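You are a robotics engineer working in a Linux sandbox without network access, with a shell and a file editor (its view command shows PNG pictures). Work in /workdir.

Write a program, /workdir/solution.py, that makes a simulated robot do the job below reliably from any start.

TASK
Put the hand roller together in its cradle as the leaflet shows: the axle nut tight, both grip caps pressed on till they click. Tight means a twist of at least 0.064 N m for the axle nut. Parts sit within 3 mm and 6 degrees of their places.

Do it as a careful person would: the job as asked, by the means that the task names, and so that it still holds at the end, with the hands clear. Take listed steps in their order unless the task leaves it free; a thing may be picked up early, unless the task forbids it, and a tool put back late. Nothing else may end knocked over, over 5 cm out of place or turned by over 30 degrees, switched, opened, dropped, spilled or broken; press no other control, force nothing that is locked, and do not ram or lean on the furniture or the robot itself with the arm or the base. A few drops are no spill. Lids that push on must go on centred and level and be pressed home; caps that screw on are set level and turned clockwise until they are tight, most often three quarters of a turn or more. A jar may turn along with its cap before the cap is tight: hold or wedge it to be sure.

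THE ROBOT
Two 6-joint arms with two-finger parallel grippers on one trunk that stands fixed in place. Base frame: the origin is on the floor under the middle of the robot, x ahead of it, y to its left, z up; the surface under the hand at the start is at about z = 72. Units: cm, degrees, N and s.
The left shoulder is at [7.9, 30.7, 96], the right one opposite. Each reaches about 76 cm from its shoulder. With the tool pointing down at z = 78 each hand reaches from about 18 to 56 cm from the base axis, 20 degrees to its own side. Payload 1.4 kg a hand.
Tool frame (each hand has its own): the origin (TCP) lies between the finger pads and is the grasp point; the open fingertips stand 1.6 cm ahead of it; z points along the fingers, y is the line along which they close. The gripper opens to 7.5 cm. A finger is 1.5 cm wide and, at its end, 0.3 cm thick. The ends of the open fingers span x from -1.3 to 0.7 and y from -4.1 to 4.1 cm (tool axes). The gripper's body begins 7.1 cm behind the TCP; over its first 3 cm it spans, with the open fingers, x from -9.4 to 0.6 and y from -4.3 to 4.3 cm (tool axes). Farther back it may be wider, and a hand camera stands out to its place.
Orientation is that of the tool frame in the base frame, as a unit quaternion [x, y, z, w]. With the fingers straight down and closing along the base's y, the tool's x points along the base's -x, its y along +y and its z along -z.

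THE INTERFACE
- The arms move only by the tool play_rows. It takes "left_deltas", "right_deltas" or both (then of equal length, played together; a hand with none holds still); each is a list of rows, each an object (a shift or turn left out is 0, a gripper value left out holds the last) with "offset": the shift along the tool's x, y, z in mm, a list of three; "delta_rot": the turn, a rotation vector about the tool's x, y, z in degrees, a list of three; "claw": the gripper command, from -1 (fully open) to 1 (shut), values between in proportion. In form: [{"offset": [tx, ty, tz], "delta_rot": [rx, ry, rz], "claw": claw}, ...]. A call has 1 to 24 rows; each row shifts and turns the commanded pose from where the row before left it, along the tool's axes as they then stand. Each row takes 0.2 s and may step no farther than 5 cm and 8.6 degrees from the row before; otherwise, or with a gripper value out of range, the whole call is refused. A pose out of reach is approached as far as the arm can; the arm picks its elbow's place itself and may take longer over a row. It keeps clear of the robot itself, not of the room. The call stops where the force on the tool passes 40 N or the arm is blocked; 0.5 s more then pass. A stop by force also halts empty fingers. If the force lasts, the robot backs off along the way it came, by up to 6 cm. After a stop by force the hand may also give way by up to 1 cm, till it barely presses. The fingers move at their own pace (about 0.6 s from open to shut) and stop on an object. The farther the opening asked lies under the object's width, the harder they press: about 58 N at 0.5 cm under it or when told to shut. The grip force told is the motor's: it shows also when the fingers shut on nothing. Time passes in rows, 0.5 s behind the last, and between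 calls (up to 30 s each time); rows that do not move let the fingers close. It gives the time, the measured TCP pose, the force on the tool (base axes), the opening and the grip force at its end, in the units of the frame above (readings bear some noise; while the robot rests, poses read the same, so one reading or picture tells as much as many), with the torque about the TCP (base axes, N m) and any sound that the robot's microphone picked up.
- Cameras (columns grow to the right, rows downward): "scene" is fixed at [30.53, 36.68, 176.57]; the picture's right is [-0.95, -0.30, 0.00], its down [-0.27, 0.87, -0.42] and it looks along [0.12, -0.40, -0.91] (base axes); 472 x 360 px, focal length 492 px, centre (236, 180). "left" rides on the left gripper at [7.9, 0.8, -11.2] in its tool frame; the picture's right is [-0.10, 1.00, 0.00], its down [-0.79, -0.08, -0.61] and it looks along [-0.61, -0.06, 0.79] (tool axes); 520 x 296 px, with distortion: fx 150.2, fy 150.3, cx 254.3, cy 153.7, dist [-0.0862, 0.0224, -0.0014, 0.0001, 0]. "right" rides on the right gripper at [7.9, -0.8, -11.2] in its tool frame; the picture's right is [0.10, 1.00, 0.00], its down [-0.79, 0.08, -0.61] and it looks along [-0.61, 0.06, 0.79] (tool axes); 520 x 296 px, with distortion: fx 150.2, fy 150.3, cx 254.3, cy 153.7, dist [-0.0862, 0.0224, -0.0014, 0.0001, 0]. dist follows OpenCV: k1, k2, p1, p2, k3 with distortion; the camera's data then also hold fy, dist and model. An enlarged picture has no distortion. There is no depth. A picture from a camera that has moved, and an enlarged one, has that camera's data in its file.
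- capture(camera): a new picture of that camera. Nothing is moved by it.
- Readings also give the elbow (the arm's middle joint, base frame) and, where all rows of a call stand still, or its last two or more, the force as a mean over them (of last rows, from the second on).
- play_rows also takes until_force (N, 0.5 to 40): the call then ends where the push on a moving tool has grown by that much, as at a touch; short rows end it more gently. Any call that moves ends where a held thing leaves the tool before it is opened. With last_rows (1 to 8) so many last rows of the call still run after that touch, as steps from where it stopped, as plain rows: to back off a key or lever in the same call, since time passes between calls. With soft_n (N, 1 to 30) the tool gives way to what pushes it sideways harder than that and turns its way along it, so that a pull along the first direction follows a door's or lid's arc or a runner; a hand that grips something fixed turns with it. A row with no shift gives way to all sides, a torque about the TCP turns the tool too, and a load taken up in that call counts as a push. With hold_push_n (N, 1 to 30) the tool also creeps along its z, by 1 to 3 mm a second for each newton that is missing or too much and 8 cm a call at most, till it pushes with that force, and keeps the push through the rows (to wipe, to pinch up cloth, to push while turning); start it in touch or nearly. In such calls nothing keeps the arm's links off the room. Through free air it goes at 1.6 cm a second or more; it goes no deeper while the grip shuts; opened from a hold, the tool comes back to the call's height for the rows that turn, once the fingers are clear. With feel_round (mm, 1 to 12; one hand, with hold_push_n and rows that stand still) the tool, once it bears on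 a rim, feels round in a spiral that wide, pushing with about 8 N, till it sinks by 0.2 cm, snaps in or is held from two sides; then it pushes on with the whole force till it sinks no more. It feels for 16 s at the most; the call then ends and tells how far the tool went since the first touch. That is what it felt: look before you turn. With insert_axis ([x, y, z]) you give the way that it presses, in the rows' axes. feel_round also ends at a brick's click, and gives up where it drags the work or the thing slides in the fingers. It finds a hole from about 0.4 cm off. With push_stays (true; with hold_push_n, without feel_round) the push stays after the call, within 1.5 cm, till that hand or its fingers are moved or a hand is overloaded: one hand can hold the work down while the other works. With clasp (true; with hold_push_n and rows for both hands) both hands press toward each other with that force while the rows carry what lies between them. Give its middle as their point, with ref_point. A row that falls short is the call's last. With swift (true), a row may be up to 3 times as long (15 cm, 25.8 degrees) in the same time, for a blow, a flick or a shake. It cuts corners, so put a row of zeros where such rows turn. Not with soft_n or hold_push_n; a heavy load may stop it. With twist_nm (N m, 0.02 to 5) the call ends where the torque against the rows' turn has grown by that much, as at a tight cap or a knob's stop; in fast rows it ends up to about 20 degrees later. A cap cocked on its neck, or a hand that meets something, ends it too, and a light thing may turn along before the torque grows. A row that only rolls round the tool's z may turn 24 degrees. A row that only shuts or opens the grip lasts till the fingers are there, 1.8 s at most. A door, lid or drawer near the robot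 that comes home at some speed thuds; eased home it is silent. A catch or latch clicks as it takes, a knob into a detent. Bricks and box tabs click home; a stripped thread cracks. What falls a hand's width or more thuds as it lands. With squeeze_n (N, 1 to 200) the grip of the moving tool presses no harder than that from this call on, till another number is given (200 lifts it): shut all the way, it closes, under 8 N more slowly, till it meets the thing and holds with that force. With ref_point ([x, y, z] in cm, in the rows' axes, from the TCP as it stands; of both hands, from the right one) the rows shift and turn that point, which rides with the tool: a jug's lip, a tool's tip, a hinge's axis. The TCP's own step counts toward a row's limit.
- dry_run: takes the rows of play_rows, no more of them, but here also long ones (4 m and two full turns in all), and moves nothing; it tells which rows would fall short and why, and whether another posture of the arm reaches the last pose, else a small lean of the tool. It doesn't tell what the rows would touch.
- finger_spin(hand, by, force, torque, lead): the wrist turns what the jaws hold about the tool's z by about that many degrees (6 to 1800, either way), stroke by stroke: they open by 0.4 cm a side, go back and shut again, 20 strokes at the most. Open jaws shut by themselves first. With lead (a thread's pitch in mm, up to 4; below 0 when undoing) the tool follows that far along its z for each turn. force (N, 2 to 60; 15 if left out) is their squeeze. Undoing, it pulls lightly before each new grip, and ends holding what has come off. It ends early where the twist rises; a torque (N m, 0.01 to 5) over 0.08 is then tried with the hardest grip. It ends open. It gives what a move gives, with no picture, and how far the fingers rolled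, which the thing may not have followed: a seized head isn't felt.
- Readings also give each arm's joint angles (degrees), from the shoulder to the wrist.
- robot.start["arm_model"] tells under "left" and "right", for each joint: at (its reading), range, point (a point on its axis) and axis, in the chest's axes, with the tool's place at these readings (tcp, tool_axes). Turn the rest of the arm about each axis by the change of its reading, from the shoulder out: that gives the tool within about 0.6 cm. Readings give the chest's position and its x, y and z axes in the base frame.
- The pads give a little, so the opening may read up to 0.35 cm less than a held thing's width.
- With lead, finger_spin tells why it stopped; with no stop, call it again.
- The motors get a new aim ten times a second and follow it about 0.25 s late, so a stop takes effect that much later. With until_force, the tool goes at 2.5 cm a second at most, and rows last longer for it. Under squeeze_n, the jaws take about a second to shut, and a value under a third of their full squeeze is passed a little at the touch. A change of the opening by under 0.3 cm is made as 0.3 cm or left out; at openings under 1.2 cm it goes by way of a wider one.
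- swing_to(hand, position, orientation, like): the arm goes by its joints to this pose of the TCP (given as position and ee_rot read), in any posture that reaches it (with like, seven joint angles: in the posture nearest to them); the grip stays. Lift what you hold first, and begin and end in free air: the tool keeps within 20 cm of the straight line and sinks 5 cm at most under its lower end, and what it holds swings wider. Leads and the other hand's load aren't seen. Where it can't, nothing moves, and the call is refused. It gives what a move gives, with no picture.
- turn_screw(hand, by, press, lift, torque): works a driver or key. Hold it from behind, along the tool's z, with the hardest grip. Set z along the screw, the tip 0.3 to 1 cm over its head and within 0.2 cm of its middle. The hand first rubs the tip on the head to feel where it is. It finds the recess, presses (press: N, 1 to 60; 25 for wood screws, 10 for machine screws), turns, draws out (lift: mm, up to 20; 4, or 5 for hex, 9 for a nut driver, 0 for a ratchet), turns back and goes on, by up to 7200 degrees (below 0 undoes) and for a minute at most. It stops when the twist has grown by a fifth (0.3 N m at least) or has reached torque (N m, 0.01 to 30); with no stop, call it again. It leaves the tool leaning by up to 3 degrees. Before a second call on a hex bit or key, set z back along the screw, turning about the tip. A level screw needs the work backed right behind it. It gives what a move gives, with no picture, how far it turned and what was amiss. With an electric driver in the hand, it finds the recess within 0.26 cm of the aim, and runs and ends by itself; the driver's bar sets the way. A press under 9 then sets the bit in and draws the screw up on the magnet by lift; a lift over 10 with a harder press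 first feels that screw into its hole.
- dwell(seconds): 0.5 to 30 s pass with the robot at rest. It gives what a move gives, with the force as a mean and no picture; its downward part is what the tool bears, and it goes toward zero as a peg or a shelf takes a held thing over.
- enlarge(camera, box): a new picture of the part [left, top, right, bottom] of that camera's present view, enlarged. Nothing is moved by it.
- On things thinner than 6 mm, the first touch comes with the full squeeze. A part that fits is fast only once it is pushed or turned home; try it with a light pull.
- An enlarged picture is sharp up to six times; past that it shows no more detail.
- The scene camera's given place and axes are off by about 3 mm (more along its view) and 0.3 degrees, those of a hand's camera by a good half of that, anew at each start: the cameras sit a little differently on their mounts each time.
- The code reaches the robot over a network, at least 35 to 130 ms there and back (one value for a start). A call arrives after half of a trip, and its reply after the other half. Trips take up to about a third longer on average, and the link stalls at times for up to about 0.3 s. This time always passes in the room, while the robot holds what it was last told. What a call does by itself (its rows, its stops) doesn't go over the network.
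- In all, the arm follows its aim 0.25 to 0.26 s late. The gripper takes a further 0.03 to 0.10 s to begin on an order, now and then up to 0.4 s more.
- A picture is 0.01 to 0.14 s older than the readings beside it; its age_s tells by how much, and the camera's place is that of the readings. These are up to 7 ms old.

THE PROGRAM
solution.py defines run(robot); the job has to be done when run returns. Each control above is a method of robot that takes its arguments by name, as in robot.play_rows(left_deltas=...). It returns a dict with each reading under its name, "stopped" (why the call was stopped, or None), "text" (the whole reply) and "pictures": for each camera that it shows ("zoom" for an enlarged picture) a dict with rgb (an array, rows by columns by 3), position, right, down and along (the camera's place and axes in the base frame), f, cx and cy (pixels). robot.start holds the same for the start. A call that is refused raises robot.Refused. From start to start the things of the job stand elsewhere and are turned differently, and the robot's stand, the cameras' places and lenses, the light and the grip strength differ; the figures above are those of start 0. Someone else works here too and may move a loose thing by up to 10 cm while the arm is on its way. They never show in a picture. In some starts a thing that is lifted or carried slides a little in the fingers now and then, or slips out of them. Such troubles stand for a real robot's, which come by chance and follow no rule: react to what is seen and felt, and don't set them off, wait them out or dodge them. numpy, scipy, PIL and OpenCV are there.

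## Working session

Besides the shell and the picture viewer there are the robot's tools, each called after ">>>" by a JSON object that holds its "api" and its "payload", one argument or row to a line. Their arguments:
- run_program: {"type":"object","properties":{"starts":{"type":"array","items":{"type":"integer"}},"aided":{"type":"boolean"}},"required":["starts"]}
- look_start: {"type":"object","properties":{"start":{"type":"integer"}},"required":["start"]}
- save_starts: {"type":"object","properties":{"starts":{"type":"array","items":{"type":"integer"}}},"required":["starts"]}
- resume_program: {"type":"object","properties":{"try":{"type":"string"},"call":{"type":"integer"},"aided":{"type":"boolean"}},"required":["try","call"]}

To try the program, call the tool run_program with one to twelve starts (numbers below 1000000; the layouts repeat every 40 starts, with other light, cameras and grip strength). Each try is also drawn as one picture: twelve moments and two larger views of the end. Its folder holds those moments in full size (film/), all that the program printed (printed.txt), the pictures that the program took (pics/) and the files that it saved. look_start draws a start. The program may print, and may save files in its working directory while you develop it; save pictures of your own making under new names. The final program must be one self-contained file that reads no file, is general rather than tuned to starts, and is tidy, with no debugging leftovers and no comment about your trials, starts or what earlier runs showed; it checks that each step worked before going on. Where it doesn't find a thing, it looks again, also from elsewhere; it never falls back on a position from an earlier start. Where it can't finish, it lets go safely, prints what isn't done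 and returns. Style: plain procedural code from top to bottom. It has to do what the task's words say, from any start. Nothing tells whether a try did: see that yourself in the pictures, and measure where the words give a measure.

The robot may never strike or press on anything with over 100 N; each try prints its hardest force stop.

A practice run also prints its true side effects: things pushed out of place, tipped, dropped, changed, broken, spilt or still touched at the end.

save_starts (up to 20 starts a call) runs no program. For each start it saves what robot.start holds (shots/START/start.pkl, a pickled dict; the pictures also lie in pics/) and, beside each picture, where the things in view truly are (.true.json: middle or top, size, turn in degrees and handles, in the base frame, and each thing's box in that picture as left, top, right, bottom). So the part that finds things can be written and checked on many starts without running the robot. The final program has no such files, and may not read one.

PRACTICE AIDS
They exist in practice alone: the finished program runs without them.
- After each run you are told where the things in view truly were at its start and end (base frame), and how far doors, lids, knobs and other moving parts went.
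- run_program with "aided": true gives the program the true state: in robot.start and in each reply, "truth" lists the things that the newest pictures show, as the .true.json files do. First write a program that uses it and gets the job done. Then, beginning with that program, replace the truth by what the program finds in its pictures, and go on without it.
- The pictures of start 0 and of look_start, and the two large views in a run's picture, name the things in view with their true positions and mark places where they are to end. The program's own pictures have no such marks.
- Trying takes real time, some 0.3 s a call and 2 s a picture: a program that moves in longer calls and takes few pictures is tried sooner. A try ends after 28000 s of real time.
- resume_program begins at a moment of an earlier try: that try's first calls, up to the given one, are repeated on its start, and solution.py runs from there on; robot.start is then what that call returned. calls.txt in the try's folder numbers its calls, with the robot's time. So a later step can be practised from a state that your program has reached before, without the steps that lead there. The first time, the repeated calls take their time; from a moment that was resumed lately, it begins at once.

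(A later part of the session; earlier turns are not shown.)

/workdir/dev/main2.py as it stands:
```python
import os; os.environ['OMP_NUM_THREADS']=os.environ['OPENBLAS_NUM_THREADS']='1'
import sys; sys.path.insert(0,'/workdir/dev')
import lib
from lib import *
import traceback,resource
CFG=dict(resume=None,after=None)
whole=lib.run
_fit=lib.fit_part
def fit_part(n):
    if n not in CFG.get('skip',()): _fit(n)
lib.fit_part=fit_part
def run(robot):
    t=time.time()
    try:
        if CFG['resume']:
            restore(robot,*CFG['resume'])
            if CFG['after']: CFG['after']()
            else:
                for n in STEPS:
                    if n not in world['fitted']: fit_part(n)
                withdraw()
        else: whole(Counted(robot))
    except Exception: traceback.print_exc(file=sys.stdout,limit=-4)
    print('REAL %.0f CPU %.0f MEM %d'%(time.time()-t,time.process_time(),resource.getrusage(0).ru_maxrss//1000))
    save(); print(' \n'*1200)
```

```bash
cd /workdir; wc -l src/*; cat solution.py; cat src/a_head.py src/b_arm.py
```

```text
   90 src/a_head.py
  193 src/b_arm.py
  209 src/c_grid.py
  269 src/d_shapes.py
  156 src/e_move.py
  196 src/f_plan.py
  155 src/g_look.py
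  196 src/g_search.py
  327 src/h_hands.py
   68 src/i_nut.py
  178 src/k_job.py
 2037 total
import sys; sys.path.insert(0,'/workdir/dev')
from main2 import *
CFG['skip']=('lower bush','core','sleeve','upper bush','nut','near cap','far cap')
LIMIT[0]=900
"""Puts the hand roller together in its cradle.

All places are in the mat's frame: origin in the middle of the mat's top, axes
along those of the robot's base, lengths in cm.  Poses are 4 x 4 matrices.
The hand cameras find their own pose from the grid printed on the mat, and
each such fix refines a model of how the arms differ from their readings.
"""
import cv2
import numpy as np
from scipy.ndimage import gaussian_filter1d
from scipy.spatial import ConvexHull

HANDS = ("left", "right")
UP = np.array([0.0, 0.0, 1.0])
MAT_HALF = np.array([16.5, 39.0])
MAT_HEIGHT = 72.6
TABLE = -0.6

world = {}
arms = {}
things = {}


class Trouble(Exception):
    """A step that did not work."""


# ---------------------------------------------------------------- poses

def unit(v):
    v = np.asarray(v, float)
    return v / np.maximum(np.linalg.norm(v, axis=-1, keepdims=True), 1e-12)


def rot(vector):
    return cv2.Rodrigues(np.asarray(vector, float))[0]


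def rotvec(R):
    return cv2.Rodrigues(np.array(R[:3, :3], float))[0].ravel()


def pose(p=(0, 0, 0), R=np.eye(3)):
    T = np.eye(4)
    T[:3, :3], T[:3, 3] = R, p
    return T


def inverse(T):
    return np.linalg.inv(T)


def carry(T, points):
    return np.asarray(points, float) @ T[:3, :3].T + T[:3, 3]


def shifted(T, offset):
    return pose(T[:3, 3] + offset, T[:3, :3])


def twisted(T, twist, pivot=None):
    """T turned about the pivot (its origin if none) by twist[3:], then shifted by twist[:3]."""
    pivot = T[:3, 3] if pivot is None else pivot
    R = rot(twist[3:])
    return pose(pivot + R @ (T[:3, 3] - pivot) + twist[:3], R @ T[:3, :3])


def twist_between(A, B, pivot=None):
    pivot = A[:3, 3] if pivot is None else pivot
    D = B @ inverse(A)
    return np.r_[carry(D, pivot) - pivot, rotvec(D)]


def turn(axis, degrees):
    return rot(np.eye(3)["xyz".index(axis)] * np.radians(degrees))


def facing(azimuth, pitch=0.0, lean=0.0):
    """Tool axes: fingers down, swung towards the azimuth by pitch and sideways by lean."""
    return turn("z", azimuth) @ turn("x", lean) @ turn("y", 180 - pitch)


def angle_between(a, b):
    return np.degrees(np.arccos(np.clip(unit(a) @ unit(b), -1, 1)))


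def heading(v):
    return np.degrees(np.arctan2(v[1], v[0]))


# ---------------------------------------------------------------- arm kinematics

UPPER_ARM, FOREARM, WRIST_LINK, SHOULDER_OUT = 26.4, 25.225, 7.4, 2.0
WRIST_IN_TOOL = np.array([-4.4, 0.0, -16.633])
ELBOW_STRAIGHT = np.radians(13.77)
JOINT_LOW = np.radians([-140, -86, 14, -87, -86, -117])
JOINT_HIGH = np.radians([140, 116, 173, 87, 86, 117])
STIFFNESS = np.array([8000, 8000, 9000, 1500, 1000, 1000])


def arm_base(hand):
    return np.array([6.0, 30.0 if hand == "left" else -30.0, 96.0]) - world["origin"]


def joints_for(hand, T):
    """Joint angles for tool poses of any leading shape, and the reach left to spare."""
    R, z = T[..., :3, :3], T[..., :3, 2]
    wrist = T[..., :3, 3] + R @ WRIST_IN_TOOL - arm_base(hand)
    yaw = np.arctan2(wrist[..., 1], wrist[..., 0])
    out = np.stack([np.cos(yaw), np.sin(yaw), 0 * yaw], -1)
    side = np.arcsin(np.clip(np.sum(z * np.cross(UP, out), -1), -1, 1))
    dip = np.arctan2(np.sum(z * out, -1), z[..., 2]) % (2 * np.pi)
    u = np.sum(wrist * out, -1) - SHOULDER_OUT - WRIST_LINK * np.sin(dip)
    v = wrist[..., 2] - WRIST_LINK * np.cos(dip)
    span = np.hypot(u, v)
    bend = np.arccos(np.clip((span ** 2 - UPPER_ARM ** 2 - FOREARM ** 2) / (2 * UPPER_ARM * FOREARM), -1, 1))
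    shoulder = np.arctan2(u, v) - np.arctan2(FOREARM * np.sin(bend), UPPER_ARM + FOREARM * np.cos(bend))
    elbow = bend + ELBOW_STRAIGHT
    x0 = out * np.cos(dip)[..., None] - UP * np.sin(dip)[..., None]
    roll = np.arctan2(np.sum(R[..., 0] * np.cross(z, x0), -1), np.sum(R[..., 0] * x0, -1))
    return np.stack([yaw, shoulder, elbow, dip - shoulder - elbow, side, roll], -1), UPPER_ARM + FOREARM - span


def chain(hand, q):
    """Tool pose for joint angles, with a point on each joint's axis and that axis."""
    out = np.array([np.cos(q[0]), np.sin(q[0]), 0.0])
    across = np.cross(UP, out)
    dip = q[1] + q[2] + q[3]
    points = [arm_base(hand), arm_base(hand) + SHOULDER_OUT * out]
    for length, angle in ((UPPER_ARM, q[1]), (FOREARM, q[1] + q[2] - ELBOW_STRAIGHT), (WRIST_LINK, dip)):
        points.append(points[-1] + length * (np.sin(angle) * out + np.cos(angle) * UP))
    x0 = out * np.cos(dip) - UP * np.sin(dip)
    z = np.cos(q[4]) * (np.sin(dip) * out + np.cos(dip) * UP) + np.sin(q[4]) * across
    x = np.cos(q[5]) * x0 + np.sin(q[5]) * np.cross(z, x0)
    R = np.c_[x, np.cross(z, x), z]
    axes = np.array([UP, across, across, across, -x0, z])
    return pose(points[-1] - R @ WRIST_IN_TOOL, R), np.array(points + points[-1:]), axes


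def room_left(hand, T, offsets=0.0):
    """How far inside the arm's limits readings lie, roughly in cm; below zero is out of reach."""
    q, spare = joints_for(hand, T)
    return np.minimum(spare, 15 * np.minimum(q - offsets - JOINT_LOW, JOINT_HIGH - q + offsets).min(-1))


# ---------------------------------------------------------------- how the arm differs from its readings
# The model's terms: joint offsets, sag of four joints, play of the first joint,
# a shift of the base, and a rest that fades as the arm moves on.

MODEL_MEAN = np.r_[np.zeros(6), np.radians([0.35, 0.1, 0.8, 2.8]), np.radians(-0.12), np.zeros(9)]
MODEL_SPREAD = np.r_[np.radians([1, 1.5, 1.5, 1.5, 1.5, 4]), np.radians([0.4, 0.5, 0.7, 0.7]), np.radians(0.04),
                     0.5, 0.5, 0.15, 0.06, 0.08, 0.06, np.radians([0.2, 0.15, 0.12])]
JOINTS, BASE, REST = slice(0, 6), slice(11, 14), slice(14, 20)


def model_terms(hand, read):
    T, points, axes = chain(hand, joints_for(hand, read)[0])
    J = np.r_[np.cross(axes, T[:3, 3] - points).T, axes.T]
    weight_at = points[4] + 8 * T[:3, 2]
    load = np.sum(axes * np.cross(weight_at - points, -UP), 1) / 30
    return np.c_[J, J[:, 1:5] * load[1:5], J[:, 0] * arms[hand]["play"], np.eye(6, 3), np.eye(6)]


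def true_of(hand, read):
    return twisted(read, model_terms(hand, read) @ arms[hand]["model"])


def read_of(hand, true):
    read = true
    for _ in range(4):
        read = twisted(read, twist_between(true_of(hand, read), true, read[:3, 3]))
    return read


def room_at(hand, true):
    """The room that the arm has at true poses."""
    model, true = arms[hand]["model"], np.array(true)
    true[..., :3, 3] -= model[BASE]
    return room_left(hand, true, model[JOINTS])


def tool(hand):
    """Where the tool truly is."""
    return true_of(hand, arms[hand]["read"])


def update_model(hand, A, residual, noise):
    arm = arms[hand]
    gain = arm["cov"] @ A.T @ np.linalg.inv(A @ arm["cov"] @ A.T + noise)
    arm["model"] = arm["model"] + gain @ residual
    cov = arm["cov"] - gain @ A @ arm["cov"]
    arm["cov"] = (cov + cov.T) / 2


def fade_rest(hand, moved):
    arm = arms[hand]
    keep = np.ones(len(MODEL_MEAN))
    keep[REST] = np.exp(-moved / 12)
    arm["model"] = arm["model"] * keep
    arm["cov"] = arm["cov"] * np.outer(keep, keep) + np.diag((1 - keep ** 2) * MODEL_SPREAD ** 2)


# ---------------------------------------------------------------- moving

def read_pose(reply, hand):
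    x, y, z, w = unit(reply[hand + "_ee_rot"])
    R = rot(unit([x, y, z]) * 2 * np.arctan2(np.linalg.norm([x, y, z]), w))
    return pose(np.array(reply[hand + "_position"]) - world["origin"], R)


def take_in(reply):
    dbg_reply(reply)
    world["clicks"] += any(line.startswith("heard") and ("snap" in line or "click" in line) for line in reply["text"].splitlines())
    for hand in HANDS:
        if hand + "_position" in reply:
            arm, read = arms[hand], read_pose(reply, hand)
            step = twist_between(arm["read"], read)
            swing = joints_for(hand, read)[0][0] - joints_for(hand, arm["read"])[0][0]
            arm["play"] = np.clip(arm["play"] + swing / np.radians(0.12), -1, 1)
            fade_rest(hand, np.linalg.norm(step[:3]) + 15 * np.linalg.norm(step[3:]))
            arm.update(read=read, width=reply[hand + "_grip_width"], force=np.array(reply[hand + "_contact_force"]))
    return reply


def camera_pose(picture):
    u, _, vt = np.linalg.svd(np.c_[picture["right"], picture["down"], picture["along"]])
    return pose(np.array(picture["position"]) - world["origin"], u @ vt)


def wake(robot):
    world.update(robot=robot, origin=np.array([0.0, 0.0, MAT_HEIGHT]), dice=np.random.default_rng(0), clicks=0,
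                 fitted=[], failures=[])
    for hand in HANDS:
        read, picture = read_pose(robot.start, hand), robot.start["pictures"][hand]
        arms[hand] = dict(read=read, play=0.0, model=MODEL_MEAN.copy(), cov=np.diag(MODEL_SPREAD ** 2),
                          mount=inverse(read) @ camera_pose(picture), size=np.array(picture["rgb"].shape[1::-1]),
                          lens=(picture["f"], np.array([picture["cx"], picture["cy"]])), held=None, parked=True,
                          calibrated=False, lost=False, watcher=None)
    take_in(robot.start)


def play(hand, path, claw=None, start=None, **options):
    """Runs through poses as the arm reads them, one row each, from a start or from its present reading."""
    last = arms[hand]["read"] if start is None else start
    for first in range(0, len(path), 24):
        rows = []
        for T in path[first:first + 24]:
            step, last = inverse(last) @ T, T
            rows.append({"offset": (10 * step[:3, 3]).tolist(), "delta_rot": np.degrees(rotvec(step)).tolist()})
        if claw is not None:
            rows[0]["claw"] = float(claw)
        reply = take_in(world["robot"].play_rows(**{hand + "_deltas": rows}, **options))
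        if reply["stopped"]:
            arms[hand]["lost"] |= "left the tool" in reply["stopped"]
            break
    return reply


def line(A, B, step=2.0, degrees=6.0):
    twist = twist_between(A, B)
    n = int(np.ceil(max(np.linalg.norm(twist[:3]) / step, np.degrees(np.linalg.norm(twist[3:])) / degrees, 1)))
    return [twisted(A, twist * k / n) for k in range(1, n + 1)]


def sweep(hand, A, B):
    """The way from A to B by the joints, in steps that one row may take."""
    qa, qb = joints_for(hand, A)[0], joints_for(hand, B)[0]
    fine = [chain(hand, qa + (qb - qa) * s)[0] for s in np.linspace(0, 1, 9)]
    pace = max(max(np.linalg.norm(t[:3]) / 2.5, np.degrees(np.linalg.norm(t[3:])) / 7)
               for t in map(twist_between, fine, fine[1:]))
    n = int(np.ceil(max(8 * pace, 1)))
    return [chain(hand, qa + (qb - qa) * k / n)[0] for k in range(1, n + 1)]


def straining(hand, read, point, force):
    """The aim at which the soft joints, held at a reading, push with a force at a point of the tool."""
    q = joints_for(hand, read)[0]
    _, points, axes = chain(hand, q)
    return chain(hand, q + np.cross(axes, carry(read, point) - points) @ force / STIFFNESS)[0]


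def within_limits(hand, q):
    return chain(hand, np.clip(q, JOINT_LOW + 0.05, JOINT_HIGH - 0.03))[0]
```

```bash
cd /workdir; cat src/h_hands.py
```

```text
# ---------------------------------------------------------------- picking up and putting on

SQUEEZE = dict(bush=30, core=20, sleeve=2, nut=15, cap=12, grip=40, arm=55)


def moved_with(name, T, plan):
    """Takes a part's new pose, and moves the planned grasp along."""
    plan["start"] = T @ inverse(things[name]["T"]) @ plan["start"]
    things[name]["T"] = T


def way_out(T):
    """The direction in which open fingers leave a part: straight up, unless one of them is under it."""
    return -T[:3, 2] if abs(T[2, 1]) > 0.4 else UP


def pick_up(name, plan):
    hand, kind, way = plan["hand"], things[name]["kind"], way_out(plan["start"] @ plan["grasp"])
    world["grasp"] = plan["key"]
    travel(hand, shifted(plan["start"] @ plan["grasp"], 3 * way))
    open_to(hand, plan["width"] + FINGER_ROOM)
    look(hand, 1.6, middle_of(name))
    view = close_up(hand, corners_of(name))
    T, share, _ = refit(name, [view], (0.2, 0.2, 0.02), (0.5, 0.5, 2), 0.3)
    dbg('hover', name, share, twist_between(things[name]["T"], T) * 10)
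    dbg_keep(view, 'hover', name, T)
    if share < 0.5:
        raise Trouble("the %s is not where it was" % name)
    moved_with(name, T, plan)
    goal = plan["start"] @ plan["grasp"]
    for height, sideways in ((1.6, 0.15), (0.5, 0.1), (0, 0.1)):
        glide(hand, shifted(goal, height * way))
        settle(hand, shifted(goal, height * way), np.array([[0, 0, 1.2]]), sideways, 0.08 + 0.2 * height)
    dbg('at grasp', twist_between(goal, tool(hand)) * 10, arms[hand]["force"])
    shut(hand, SQUEEZE[kind])
    dbg('shut', arms[hand]["width"], world["reply"][hand + "_grip_force"], arms[hand]["force"])
    look(hand, 1.6, middle_of(name))
    things[name]["T"], arms[hand]["held"] = plan["start"], name
    view = close_up(hand, corners_of(name))
    T, share, _ = refit(name, [view], (0.15, 0.15, 0.04), (0.5, 0.5, 2), 0.25)
    dbg('in fingers', share, twist_between(things[name]["T"], T) * 10, (inverse(tool(hand)) @ T)[:3, 3])
    dbg_keep(view, 'shut', name, T)
    arms[hand].update(hold=inverse(tool(hand)) @ T, held_width=arms[hand]["width"], lost=False)
    lift_clear(hand)
    check_hold(hand)


def lift_clear(hand):
    """Raises the held part off the mat, or off the axle or the pins."""
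    arm = arms[hand]
    kind, T = things[arm["held"]]["kind"], tool(hand) @ arm["hold"]
    frame = obstacles(*[name for name in things if name != "frame"])
    rise(hand, max([3] + [z + 1.5 for z in range(11) if part_gap(kind, shifted(T, z * UP), frame) < 0]))


def still_held(hand):
    arm = arms[hand]
    return arm["held"] and not arm["lost"] and arm["width"] > arm["held_width"] - 0.6


def check_hold(hand):
    """Looks whether the part is still in the fingers, and follows it if it has slid."""
    arm = arms[hand]
    name = arm["held"]
    if not still_held(hand):
        raise Trouble("the %s has slipped out of the fingers" % name)
    now, was = tool(hand), tool(hand) @ arm["hold"]
    things[name]["T"] = was
    view, fits = close_up(arm["watcher"] or hand, corners_of(name)), []
    shifts, turns = ((0.2, 0.1, 0.2), (1, 3, 1)) if arm["watcher"] else ((0.1, 0.03, 0.1), (0.5, 3, 0.5))
    if arm["watcher"]:
        things["hand"]["T"] = now
    for slide, swing in [(0, 0), (0.2, 0), (0.4, 0), (0.1, 6), (0.1, -6), (0.3, 12), (0.3, -12)]:
        things[name]["T"] = twisted(was, np.r_[-slide * UP, np.radians(swing) * now[:3, 1]], carry(now, [0, 0, 1]))
        fits.append(refit(name, [view], shifts, turns, 0.25, now[:3, :3]))
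        if fits[-1][1] > 0.72:
            break
    T, share, _ = max(fits, key=lambda fit: fit[1] + 0.12 * (fit is fits[0]))
    change = twist_between(was, T, carry(was, SHAPES[things[name]["kind"]]["middle"]))
    dbg('hold', len(fits), share, change[:3] @ now[:3, :3] * 10, np.degrees(change[3:] @ now[:3, :3]), arm["width"])
    dbg_keep(view, 'hold', name, T)
    if share < 0.4:
        raise Trouble("the %s has shifted too far in the fingers" % name)
    if np.linalg.norm(change[:3]) > 0.03 or np.linalg.norm(change[3:]) > 0.015:
        arm["hold"] = inverse(now) @ T
    things[name]["T"] = now @ arm["hold"]


def lower(hand, goal, points, to, step):
    """Sinks along the vertical through a pose to a height over it, unless it catches; gives the offsets on the way."""
    lag, track = -0.5, [(carry(tool(hand), points) - carry(goal, points)).mean(0)]
    while len(track) < 60 and track[-1][2] > to + 0.06:
        height = track[-1][2]
        down = np.clip(height - to, 0.15, step if lag < 0.25 else 0.2)
        nudge(hand, shifted(goal, height * UP), points, 0.35, down)
        track.append((carry(tool(hand), points) - carry(goal, points)).mean(0))
        sunk = height - track[-1][2]
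        lag = max(0.0 if sunk > 0.08 else -0.5, min(lag + down - sunk, 0.3 if sunk > 0.08 else 9))
        dbg('   low %.2f lag %.2f' % (height - sunk, lag), (carry(tool(hand), points) - carry(goal, points))[:, :2].ravel() * 10, arms[hand]["force"], arms[hand]["width"])
        if lag > 0.7 or arms[hand]["force"][2] > 6 and sunk < 0.15:
            break
    return np.array(track)


def line_up(hand, goal, points, within):
    """Brings points of the tool over their places, checking by the grid; tells whether they came near."""
    for _ in range(3):
        settle(hand, goal, points, within, 0.15)
        if not arms[hand]["watcher"]:
            look(hand, 1.6)
            dbg_keep(world['last_look'], 'line', arms[hand]["held"])
        if misses(hand, goal, points)[0] < within + 0.02:
            break
    dbg('lined up', misses(hand, goal, points))
    return misses(hand, goal, points)[0] < within + 0.15


def next_try(caught, window, sight):
    """The offset at which a part most likely goes on, after those at which it has caught; sight is least sure in depth."""
    offsets = np.mgrid[-20:21, -20:21].transpose(1, 2, 0) * 0.02
    belief = (1 + (np.sum(offsets ** 2, -1) - 0.6 * (offsets @ sight) ** 2) / 0.12 ** 2) ** -2.5
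    for offset in caught:
        belief *= 1 - 0.75 * np.exp(-(np.linalg.norm(offsets - offset, axis=-1) / window) ** 4)
    return offsets.reshape(-1, 2)[cv2.GaussianBlur(belief, (0, 0), np.hypot(window / 2, 0.02) / 0.02).argmax()]


def feed(hand, seat, holes, gate):
    """Takes the held part through a gate: lines up over it, and backs off to try beside it where it catches."""
    arm, places, caught, drifts, astray = arms[hand], carry(seat, holes), [], [np.zeros(2)], 0
    entry, passed, window = gate
    while len(caught) < 14 and astray < 3:
        swing = (0, 0, 0.012, -0.012)[len(caught) % 4] * (len(holes) > 1)
        aim = next_try(caught, window, unit((places.mean(0) - (tool(hand) @ arm["mount"])[:3, 3])[:2])) - np.mean(drifts, 0)
        goal = twisted(seat, np.r_[aim, 0, 0, 0, swing], places.mean(0)) @ inverse(arm["hold"])
        points = carry(arm["hold"], holes)
        track = lower(hand, goal, points, entry + 0.5, 0.6)
        if track[-1, 2] < entry + 0.56:
            astray += not line_up(hand, shifted(goal, (entry + 0.3) * UP), points, max(window / 2, 0.05))
            track = lower(hand, goal, points, passed, 0.2)
        check_hold(hand)
        if (carry(tool(hand) @ arm["hold"], holes) - places)[:, 2].max() < passed + 0.2:
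            return
        drifts.append(track[np.argmax(track[:, 2] < max(entry + 0.03, track[-1, 2] + 0.1)), :2].clip(-0.15, 0.15))
        caught.append(aim + drifts[-1])
        dbg('caught at', caught[-1], aim, track[-1], (carry(tool(hand) @ arm["hold"], holes) - places).ravel())
        glide(hand, shifted(tool(hand), 1.1 * UP))
        if arm["watcher"]:
            check_hold(hand)
    raise Trouble("the %s does not go on" % arm["held"])


def slide_home(hand, seat, ledge):
    """Opens the fingers a little, and rattles the part between them for as long as it hangs on the axle's ledge."""
    arm = arms[hand]
    name = arm["held"]
    things[name]["T"] = tool(hand) @ arm["hold"]
    open_to(hand, arm["held_width"] + 0.55)
    here = arm["read"]
    ways = np.array([here[:3, 1], unit(np.cross(here[:3, 1], UP))])
    for count in range(14):
        if (things[name]["T"] - seat)[2, 3] < ledge - 0.4:
            return True
        view = close_up(hand, corners_of(name))
        T, share, _ = refit(name, [view], 0.15, 3, 0.3)
        dbg('hangs?', share, show(T), (T - seat)[2, 3])
        dbg_keep(view, 'hangs', name, T)
        if share < 0.55:
            return True
        things[name]["T"] = T
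        angles = np.radians(45) * np.arange(1, 21) * (-1) ** count
        play(hand, [shifted(here, [0.55 * np.sin(a), 0.35 * (count % 3 > 0) * np.cos(a)] @ ways) for a in angles] + [here] * 2)
    return False


def post_watcher(hand):
    """Brings the other hand's camera over the held part, which a level hand's own camera sees only edge on."""
    arm, other = arms[hand], HANDS[hand == "left"]
    name, arm["watcher"] = arm["held"], other
    things[name]["T"], things["hand"] = tool(hand) @ arm["hold"], dict(kind="hand", T=tool(hand))
    options = [option for distance in (22, 26, 31) for option in viewpoints(other, middle_of(name), distance, corners_of(name)[::5])]
    if not options:
        raise Trouble("no place to watch from")
    arms[other]["parked"] = False
    follow(other, route(other, best_of(options)[2]))
    look(other, 1.6, middle_of(name) * [1, 1, 0])


def recall_watcher(hand):
    other, arms[hand]["watcher"] = arms[hand]["watcher"], None
    if other:
        try:
            park(other)
        finally:
            del things["hand"]


def put_on(hand, seat, holes, gates, stop):
    arm = arms[hand]
    travel(hand, shifted(seat @ inverse(arm["hold"]), (gates[0][0] + 1.6) * UP))
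    look(hand, 1.6)
    if abs(tool(hand)[2, 1]) > 0.8:
        post_watcher(hand)
    check_hold(hand)
    for gate in gates:
        feed(hand, seat, holes, gate)
    lower(hand, seat @ inverse(arm["hold"]), carry(arm["hold"], holes), stop, 0.5)
    recall_watcher(hand)


def let_go(hand, lift):
    arm = arms[hand]
    open_to(hand, arm["held_width"] + 1.1)
    arm["held"] = None
    if way_out(tool(hand)) is not UP:
        glide(hand, shifted(tool(hand), 3.2 * way_out(tool(hand))))
    rise(hand, lift)


# ---------------------------------------------------------------- putting down

def come_to_rest(kind, T):
    """The pose into which a part settles when it is let go on the mat."""
    options = [(angle_between(stance[2, :3], turned[2, :3]), turned, stance) for stance in STANCES[kind] for turned in T @ GRASPS[kind]["turns"]]
    angle, T, stance = min(options, key=lambda option: option[0])
    corners = carry(T, SHAPES[kind]["corners"])
    foot = corners[corners[:, 2] < corners[:, 2].min() + 0.05].mean(0)
    T = twisted(T, np.r_[0, 0, 0, unit(np.cross(T[:3, :3] @ stance[2, :3], UP)) * np.radians(angle)], foot)
    return shifted(T, -carry(T, SHAPES[kind]["corners"])[:, 2].min() * UP)


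def put_down(hand, end):
    arm = arms[hand]
    thing = things[arm["held"]]
    travel(hand, shifted(end @ inverse(arm["hold"]), 2.5 * UP))
    look(hand, 1.6)
    lower(hand, end @ inverse(arm["hold"]), carry(arm["hold"], [SHAPES[thing["kind"]]["middle"]]), -0.1, 0.5)
    thing["T"] = come_to_rest(thing["kind"], tool(hand) @ arm["hold"])
    let_go(hand, 3)


def set_aside(hand):
    """Puts the held part down on a free spot, if possible standing as it now hangs."""
    arm = arms[hand]
    name, kind = arm["held"], things[arm["held"]]["kind"]
    places = depots(name, STANCES[kind], [0])[:, 0]
    tilts = np.repeat([tilt_between(kind, tool(hand) @ arm["hold"], T) for T in places[:, 0]], places.shape[1])
    poses = places.reshape(-1, 4, 4) @ inverse(arm["hold"])
    lowest = (poses[:, 2, :3] @ hand_points(arm["held_width"] + 1.1).T).min(1) + poses[:, 2, 3]
    poses[:, 2, 3] += np.maximum(0.2 - lowest, 0)
    worths = worth_of(np.minimum(room_at(hand, poses), room_at(hand, pose(3 * UP) @ poses))) + 3 * np.minimum(lowest, 0) - tilts / 15
    T, worth = best_usable(hand, poses, worths, arm["held_width"] + 1.1, 3.0, obstacles(name))
    if worth == -np.inf:
        raise Trouble("there is no room to put the %s down" % name)
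    put_down(hand, T @ arm["hold"])


def free_hands():
    """After a mishap, leaves both hands empty and up in the air; a part that was lost is forgotten."""
    take_in(world["robot"].dwell(seconds=1))
    for hand in HANDS:
        recall_watcher(hand)
    for hand, arm in arms.items():
        if still_held(hand):
            lift_clear(hand)
            set_aside(hand)
        elif not arm["parked"]:
            open_to(hand, arm["width"] + 1.2)
            things.pop(arm["held"], None)
            arm["held"] = None
            if tool(hand)[2, 3] < AXLE_TOP + 3:
                rise(hand, AXLE_TOP + 3 - tool(hand)[2, 3])


# ---------------------------------------------------------------- pressing

STEADY_PUSH = 8


def press_pose(name, place, width):
    """A hand, its pose and the point of its fingertips for pressing on a place."""
    points = obstacles(name)
    for pitch in np.arange(0, 61, 7.5):
        tip, options = np.array([0.5 if pitch else -0.05, 0, 1.6]), []
        poses = np.array([pose(place + 0.3 * UP - facing(a, pitch) @ tip, facing(a, pitch)) for a in range(-180, 180, 10)])
        for hand in HANDS:
            room = np.minimum(room_at(hand, poses), room_at(hand, pose(3 * UP) @ poses))
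            worths = worth_of(room - 0.7) - arms[hand]["parked"]
            options.append((hand, *best_usable(hand, poses, worths, width, 2.5, points)))
        hand, T, worth = max(options, key=lambda option: option[2])
        if worth > -np.inf:
            return hand, shifted(T, -0.3 * UP), tip
    raise Trouble("the %s cannot be pressed" % name)


def bear_down(hand, tip, most, clicks):
    """Pushes straight down, lightly and then in ever harder thrusts, until something has clicked or a force is reached."""
    rest, steady = arms[hand]["read"], np.zeros(3)
    out, trim = unit((rest[:3, 3] - arm_base(hand)) * [1, 1, 0]), np.zeros(3)

    def ramp(first, last, rows):
        return [straining(hand, rest, tip, force) for force in np.linspace(first, last, rows + 1)[1:]]

    for force in np.arange(4, most + 0.1, 4):
        before, peak, steady = steady, trim - force * UP, trim - min(force, STEADY_PUSH) * UP
        path = ramp(before, peak, 6 if force <= STEADY_PUSH else 11) + ramp(peak, peak, 3) + ramp(peak, steady, 8 * (force > STEADY_PUSH))
        reply = play(hand, path, start=straining(hand, rest, tip, before))
        dbg('   push', force, arms[hand]["force"], twist_between(rest, arms[hand]["read"], carry(rest, tip)) * [10, 10, 10, 57, 57, 57])
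        if reply["stopped"]:
            return
        if world["clicks"] > clicks or np.linalg.norm((carry(arms[hand]["read"], tip) - carry(rest, tip))[:2]) > 0.9:
            break
        trim += 0.35 * (force <= STEADY_PUSH) * (arms[hand]["force"] @ out) * out
    play(hand, ramp(steady, np.zeros(3), 6), start=path[-1])


def press(name, place, width, most):
    hand, goal, tip = press_pose(name, place, width)
    clicks = world["clicks"]
    dbg('PRESS', name, hand, goal[:3, 2], most)
    travel(hand, shifted(goal, 2.5 * UP))
    look(hand, 1.6, place)
    open_to(hand, width)
    lower(hand, goal, tip[None], 0.7, 0.6)
    line_up(hand, shifted(goal, 0.5 * UP), tip[None], 0.08)
    lower(hand, goal, tip[None], -1.0, 0.2)
    bear_down(hand, tip, most, clicks)
    rise(hand, 2.5)
```

```bash
cd /workdir; cat src/k_job.py
```

```text
# ---------------------------------------------------------------- the leaflet's steps
# Seats are in the frame's own axes.  A gate is a height over the seat at which a
# hole meets something, a height at which it has passed that, and its play there.
# A press is a point of the seated part with the fingers' opening for it.

def step(kind, seat, holes, gates, presses, stop=0.1, ledge=99.0):
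    return dict(kind=kind, seat=seat, holes=carry(inverse(seat), holes), gates=gates, stop=stop, ledge=ledge,
                presses=[(carry(inverse(seat), point), width) for point, width in presses])


def cap_step(x):
    return step("cap", pose([x, 0, 5.9]), [(x, 0, 5.9)], [(0.9, 0.55, 0.12)], [((x, 0, 7.1), 0)])


STEPS = {
    "lower bush": step("bush", pose([0, 0, 0.3]), [(0, 0, 0.3)], [(9.9, 9.45, 0.09)], [((0, 0, 1), 2.0)], 2.4, 8.5),
    "core": step("core", pose([0, 0, 1]), [(0, 0, 1)], [(9.2, 8.7, 0.45), (0.8, 0.35, 0.12)], [((0, 0, 8), 1.9)]),
    "sleeve": step("sleeve", pose([0, 0, 1]), [(0, 0, 1)], [(9.2, 8.7, 0.8), (7, 6.5, 0.1)], [((0, 0, 8), 3.0)]),
    "upper bush": step("bush", pose([0, 0, 8.7], turn("x", 180)), [(0, 0, 7.2)], [(3, 2.55, 0.09)], [((0, 0, 8.7), 1.4)], ledge=1.6),
    "grip": step("grip", pose([11.2, 0, 3.4]), [(x, 0, 3.4) for x in PIN_AT], [(3.4, 2.9, 0.12)], [((11.2, 0, 5.6), 0)], ledge=2.6),
    "arm": step("arm", pose([0, 0, 5.6]), [(0, 0, 8.7)] + [(x, 0, 5.6) for x in PIN_AT], [(1.5, 0.75, 0.12)],
                [((0, 0, 9), 1.2), ((11.2, 0, 5.9), 0)]),
    "nut": step("nut", pose([0, 0, 9]), [(0, 0, 9)], [(1.2, 0.8, 0.1)], [], 0.55),
    "near cap": cap_step(PIN_AT[0]),
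    "far cap": cap_step(PIN_AT[1])}


def seat_of(name):
    seat = things["frame"]["T"] @ STEPS[name]["seat"]
    if name == "sleeve":
        ends = carry(things["core"]["T"], [(0, 0, 0), (0, 0, 7)])
        return shifted(seat, (ends[ends[:, 2].argmax()] - carry(seat, 7 * UP)) * [1, 1, 0])
    return seat


def inspect_frame():
    """Measures the frame anew, and gives the close pictures taken."""
    tips = [carry(things["frame"]["T"], drum(1.0, z - 1.5, z + 0.5, x)) for x, z in [(0, AXLE_TOP)] + [(x, PIN_TOP) for x in PIN_AT]]
    views = [view for view in two_views(corners_of("frame"), *tips, distance=22) if "fixed" not in view]
    for reach in (0.2,) if world["fitted"] else (0.4, 0.2):
        things["frame"]["T"], share, _ = refit("frame", views, (0.1, 0.1, 0.03), (0.2, 0.5, 0.5), reach)
    dbg('frame', share, show(things["frame"]["T"]))
    dbg_keep(views[0], 'two', 'frame', things["frame"]["T"])
    return views


def height_over_seat(name):
    """How far a part stands above its seat, by the fit that explains the pictures best; None if it is not there."""
    step, fits = STEPS[name], []
    things[name] = dict(kind=step["kind"], T=things["frame"]["T"] @ step["seat"])
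    views = inspect_frame()
    seat = things["frame"]["T"] @ step["seat"]
    for height in [*np.arange(0, 1.7, 0.2), step["ledge"]]:
        things[name]["T"] = shifted(seat, height * UP)
        fits.append(refit(name, views, 0.12, 2, 0.25))
    things[name]["T"], share, _ = max(fits, key=lambda fit: fit[1])
    miss = carry(things[name]["T"], step["holes"]) - carry(seat, step["holes"])
    dbg('seated', name, np.array([f[1] for f in fits]), miss.ravel())
    dbg_keep(views[1 + (name == 'near cap') + 2 * (name == 'far cap')], 'seat', name, things[name]["T"])
    dbg_keep(views[5 + (name == 'near cap') + 2 * (name == 'far cap')], 'seat', name, things[name]["T"])
    if share < 0.5 or np.abs(miss[:, :2]).max() > 0.35:
        del things[name]
        return None
    return miss[:, 2].max()


def lies_on_frame(name):
    """Whether a part that was not seen elsewhere is on the frame, ready to be pressed or turned home."""
    if name in things and np.linalg.norm((things[name]["T"] - seat_of(name))[:2, 3]) > 3:
        return False
    height = height_over_seat(name)
    return height is not None and height < STEPS[name]["ledge"] - 0.3


def fetch(name):
    """Takes a loose part, regrasping it on the mat if need be; gives the hand and the pose in which to let it go."""
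    step = STEPS[name]
    for _ in range(5):
        locate(name)
        plan, last = plan_way(name, shifted(seat_of(name), step["stop"] * UP), step["gates"][0][0] + 1.6 - step["stop"])
        dbg('PLAN', name, last, plan["hand"], plan["worth"], (plan["start"] @ plan["grasp"])[:3, 2], (plan["end"] @ plan["grasp"])[:3, 2], plan["end"][:3, 3])
        pick_up(name, plan)
        if last:
            return plan["hand"], plan["end"]
        put_down(plan["hand"], plan["end"])
    raise Trouble("the %s cannot be gripped as it has to be" % name)


def place_part(name):
    step = STEPS[name]
    hand, end = fetch(name)
    middle = SHAPES[step["kind"]]["middle"]
    stop = (carry(end, middle) - carry(seat_of(name), middle))[2]
    seat, world["clicks"] = shifted(end, -stop * UP), 0
    put_on(hand, seat, carry(inverse(seat) @ seat_of(name), step["holes"]), step["gates"], stop)
    slide_home(hand, seat, step["ledge"])
    let_go(hand, max(2.5, 11.5 - tool(hand)[2, 3]))


def press_home(name):
    """Presses a part ever harder until it is seen on its seat, a cap until it has clicked as well."""
    step = STEPS[name]
    is_cap = step["kind"] == "cap"
    for count, most in enumerate((24, 28, 32, None) if is_cap else (20, 24, 28, None) if step["kind"] == "bush" else (8, 16, 24, None)):
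        height = height_over_seat(name)
        if height is None or count and height > step["ledge"] - 0.3:
            break
        if (world["clicks"] and height < 0.35) if is_cap else height < 0.15:
            return
        for point, width in step["presses"] if most else []:
            press(name, carry(things[name]["T"], point), width, most)
    raise Trouble("the %s is not down on its seat" % name)


def tighten_nut():
    """Turns the nut until it has resisted with a tight nut's twist and is seen on its seat."""
    resisted = False
    for tries_left in (3, 2, 1, 0):
        height = height_over_seat("nut")
        if height is not None and resisted and height < 0.2:
            return
        if height is None or not tries_left:
            raise Trouble("the nut is not tight")
        resisted = run_nut_down(max(height, 0))


def fit_part(name):
    """Carries out one step, going on from where things then are after each mishap."""
    for attempt in range(7):
        dbg_checkpoint(name)
        try:
            if attempt:
                free_hands()
            afresh = attempt == 0 or attempt % 3 == 0 and name in things and name != "nut"
            if afresh or not lies_on_frame(name):
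                place_part(name)
            if name == "nut":
                tighten_nut()
            else:
                press_home(name)
            world["fitted"].append(name)
            return
        except (Trouble, world["robot"].Refused) as trouble:
            print("Trying again:", trouble)
            world["failures"].append(world.pop("grasp", None))
    raise Trouble("the %s could not be fitted" % name)


def drop_off():
    """Lets go of what is still held, as low as it can be brought."""
    for hand in HANDS:
        if arms[hand]["held"]:
            lowest = carry(tool(hand), body_points(hand))[:, 2].min()
            lower(hand, shifted(tool(hand), -lowest * UP), np.zeros((1, 3)), 0, 0.6)
            let_go(hand, 6)


def withdraw():
    for action, *hand in ((free_hands,), (drop_off,), (park, "left"), (park, "right")):
        try:
            action(*hand)
        except (Trouble, world["robot"].Refused) as trouble:
            print("While taking the hands away:", trouble)


def run(robot):
    wake(robot)
    try:
        find_mat()
        search(overview(0), list(STEPS))
        inspect_frame()
        for name in STEPS:
            fit_part(name)
    except (Trouble, robot.Refused) as trouble:
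        print("Giving up:", trouble)
    withdraw()
    left = [name for name in STEPS if name not in world["fitted"]]
    print("Not done: " + ", ".join(left) if left else "The roller is together, its nut tight and both caps clicked on.")
```

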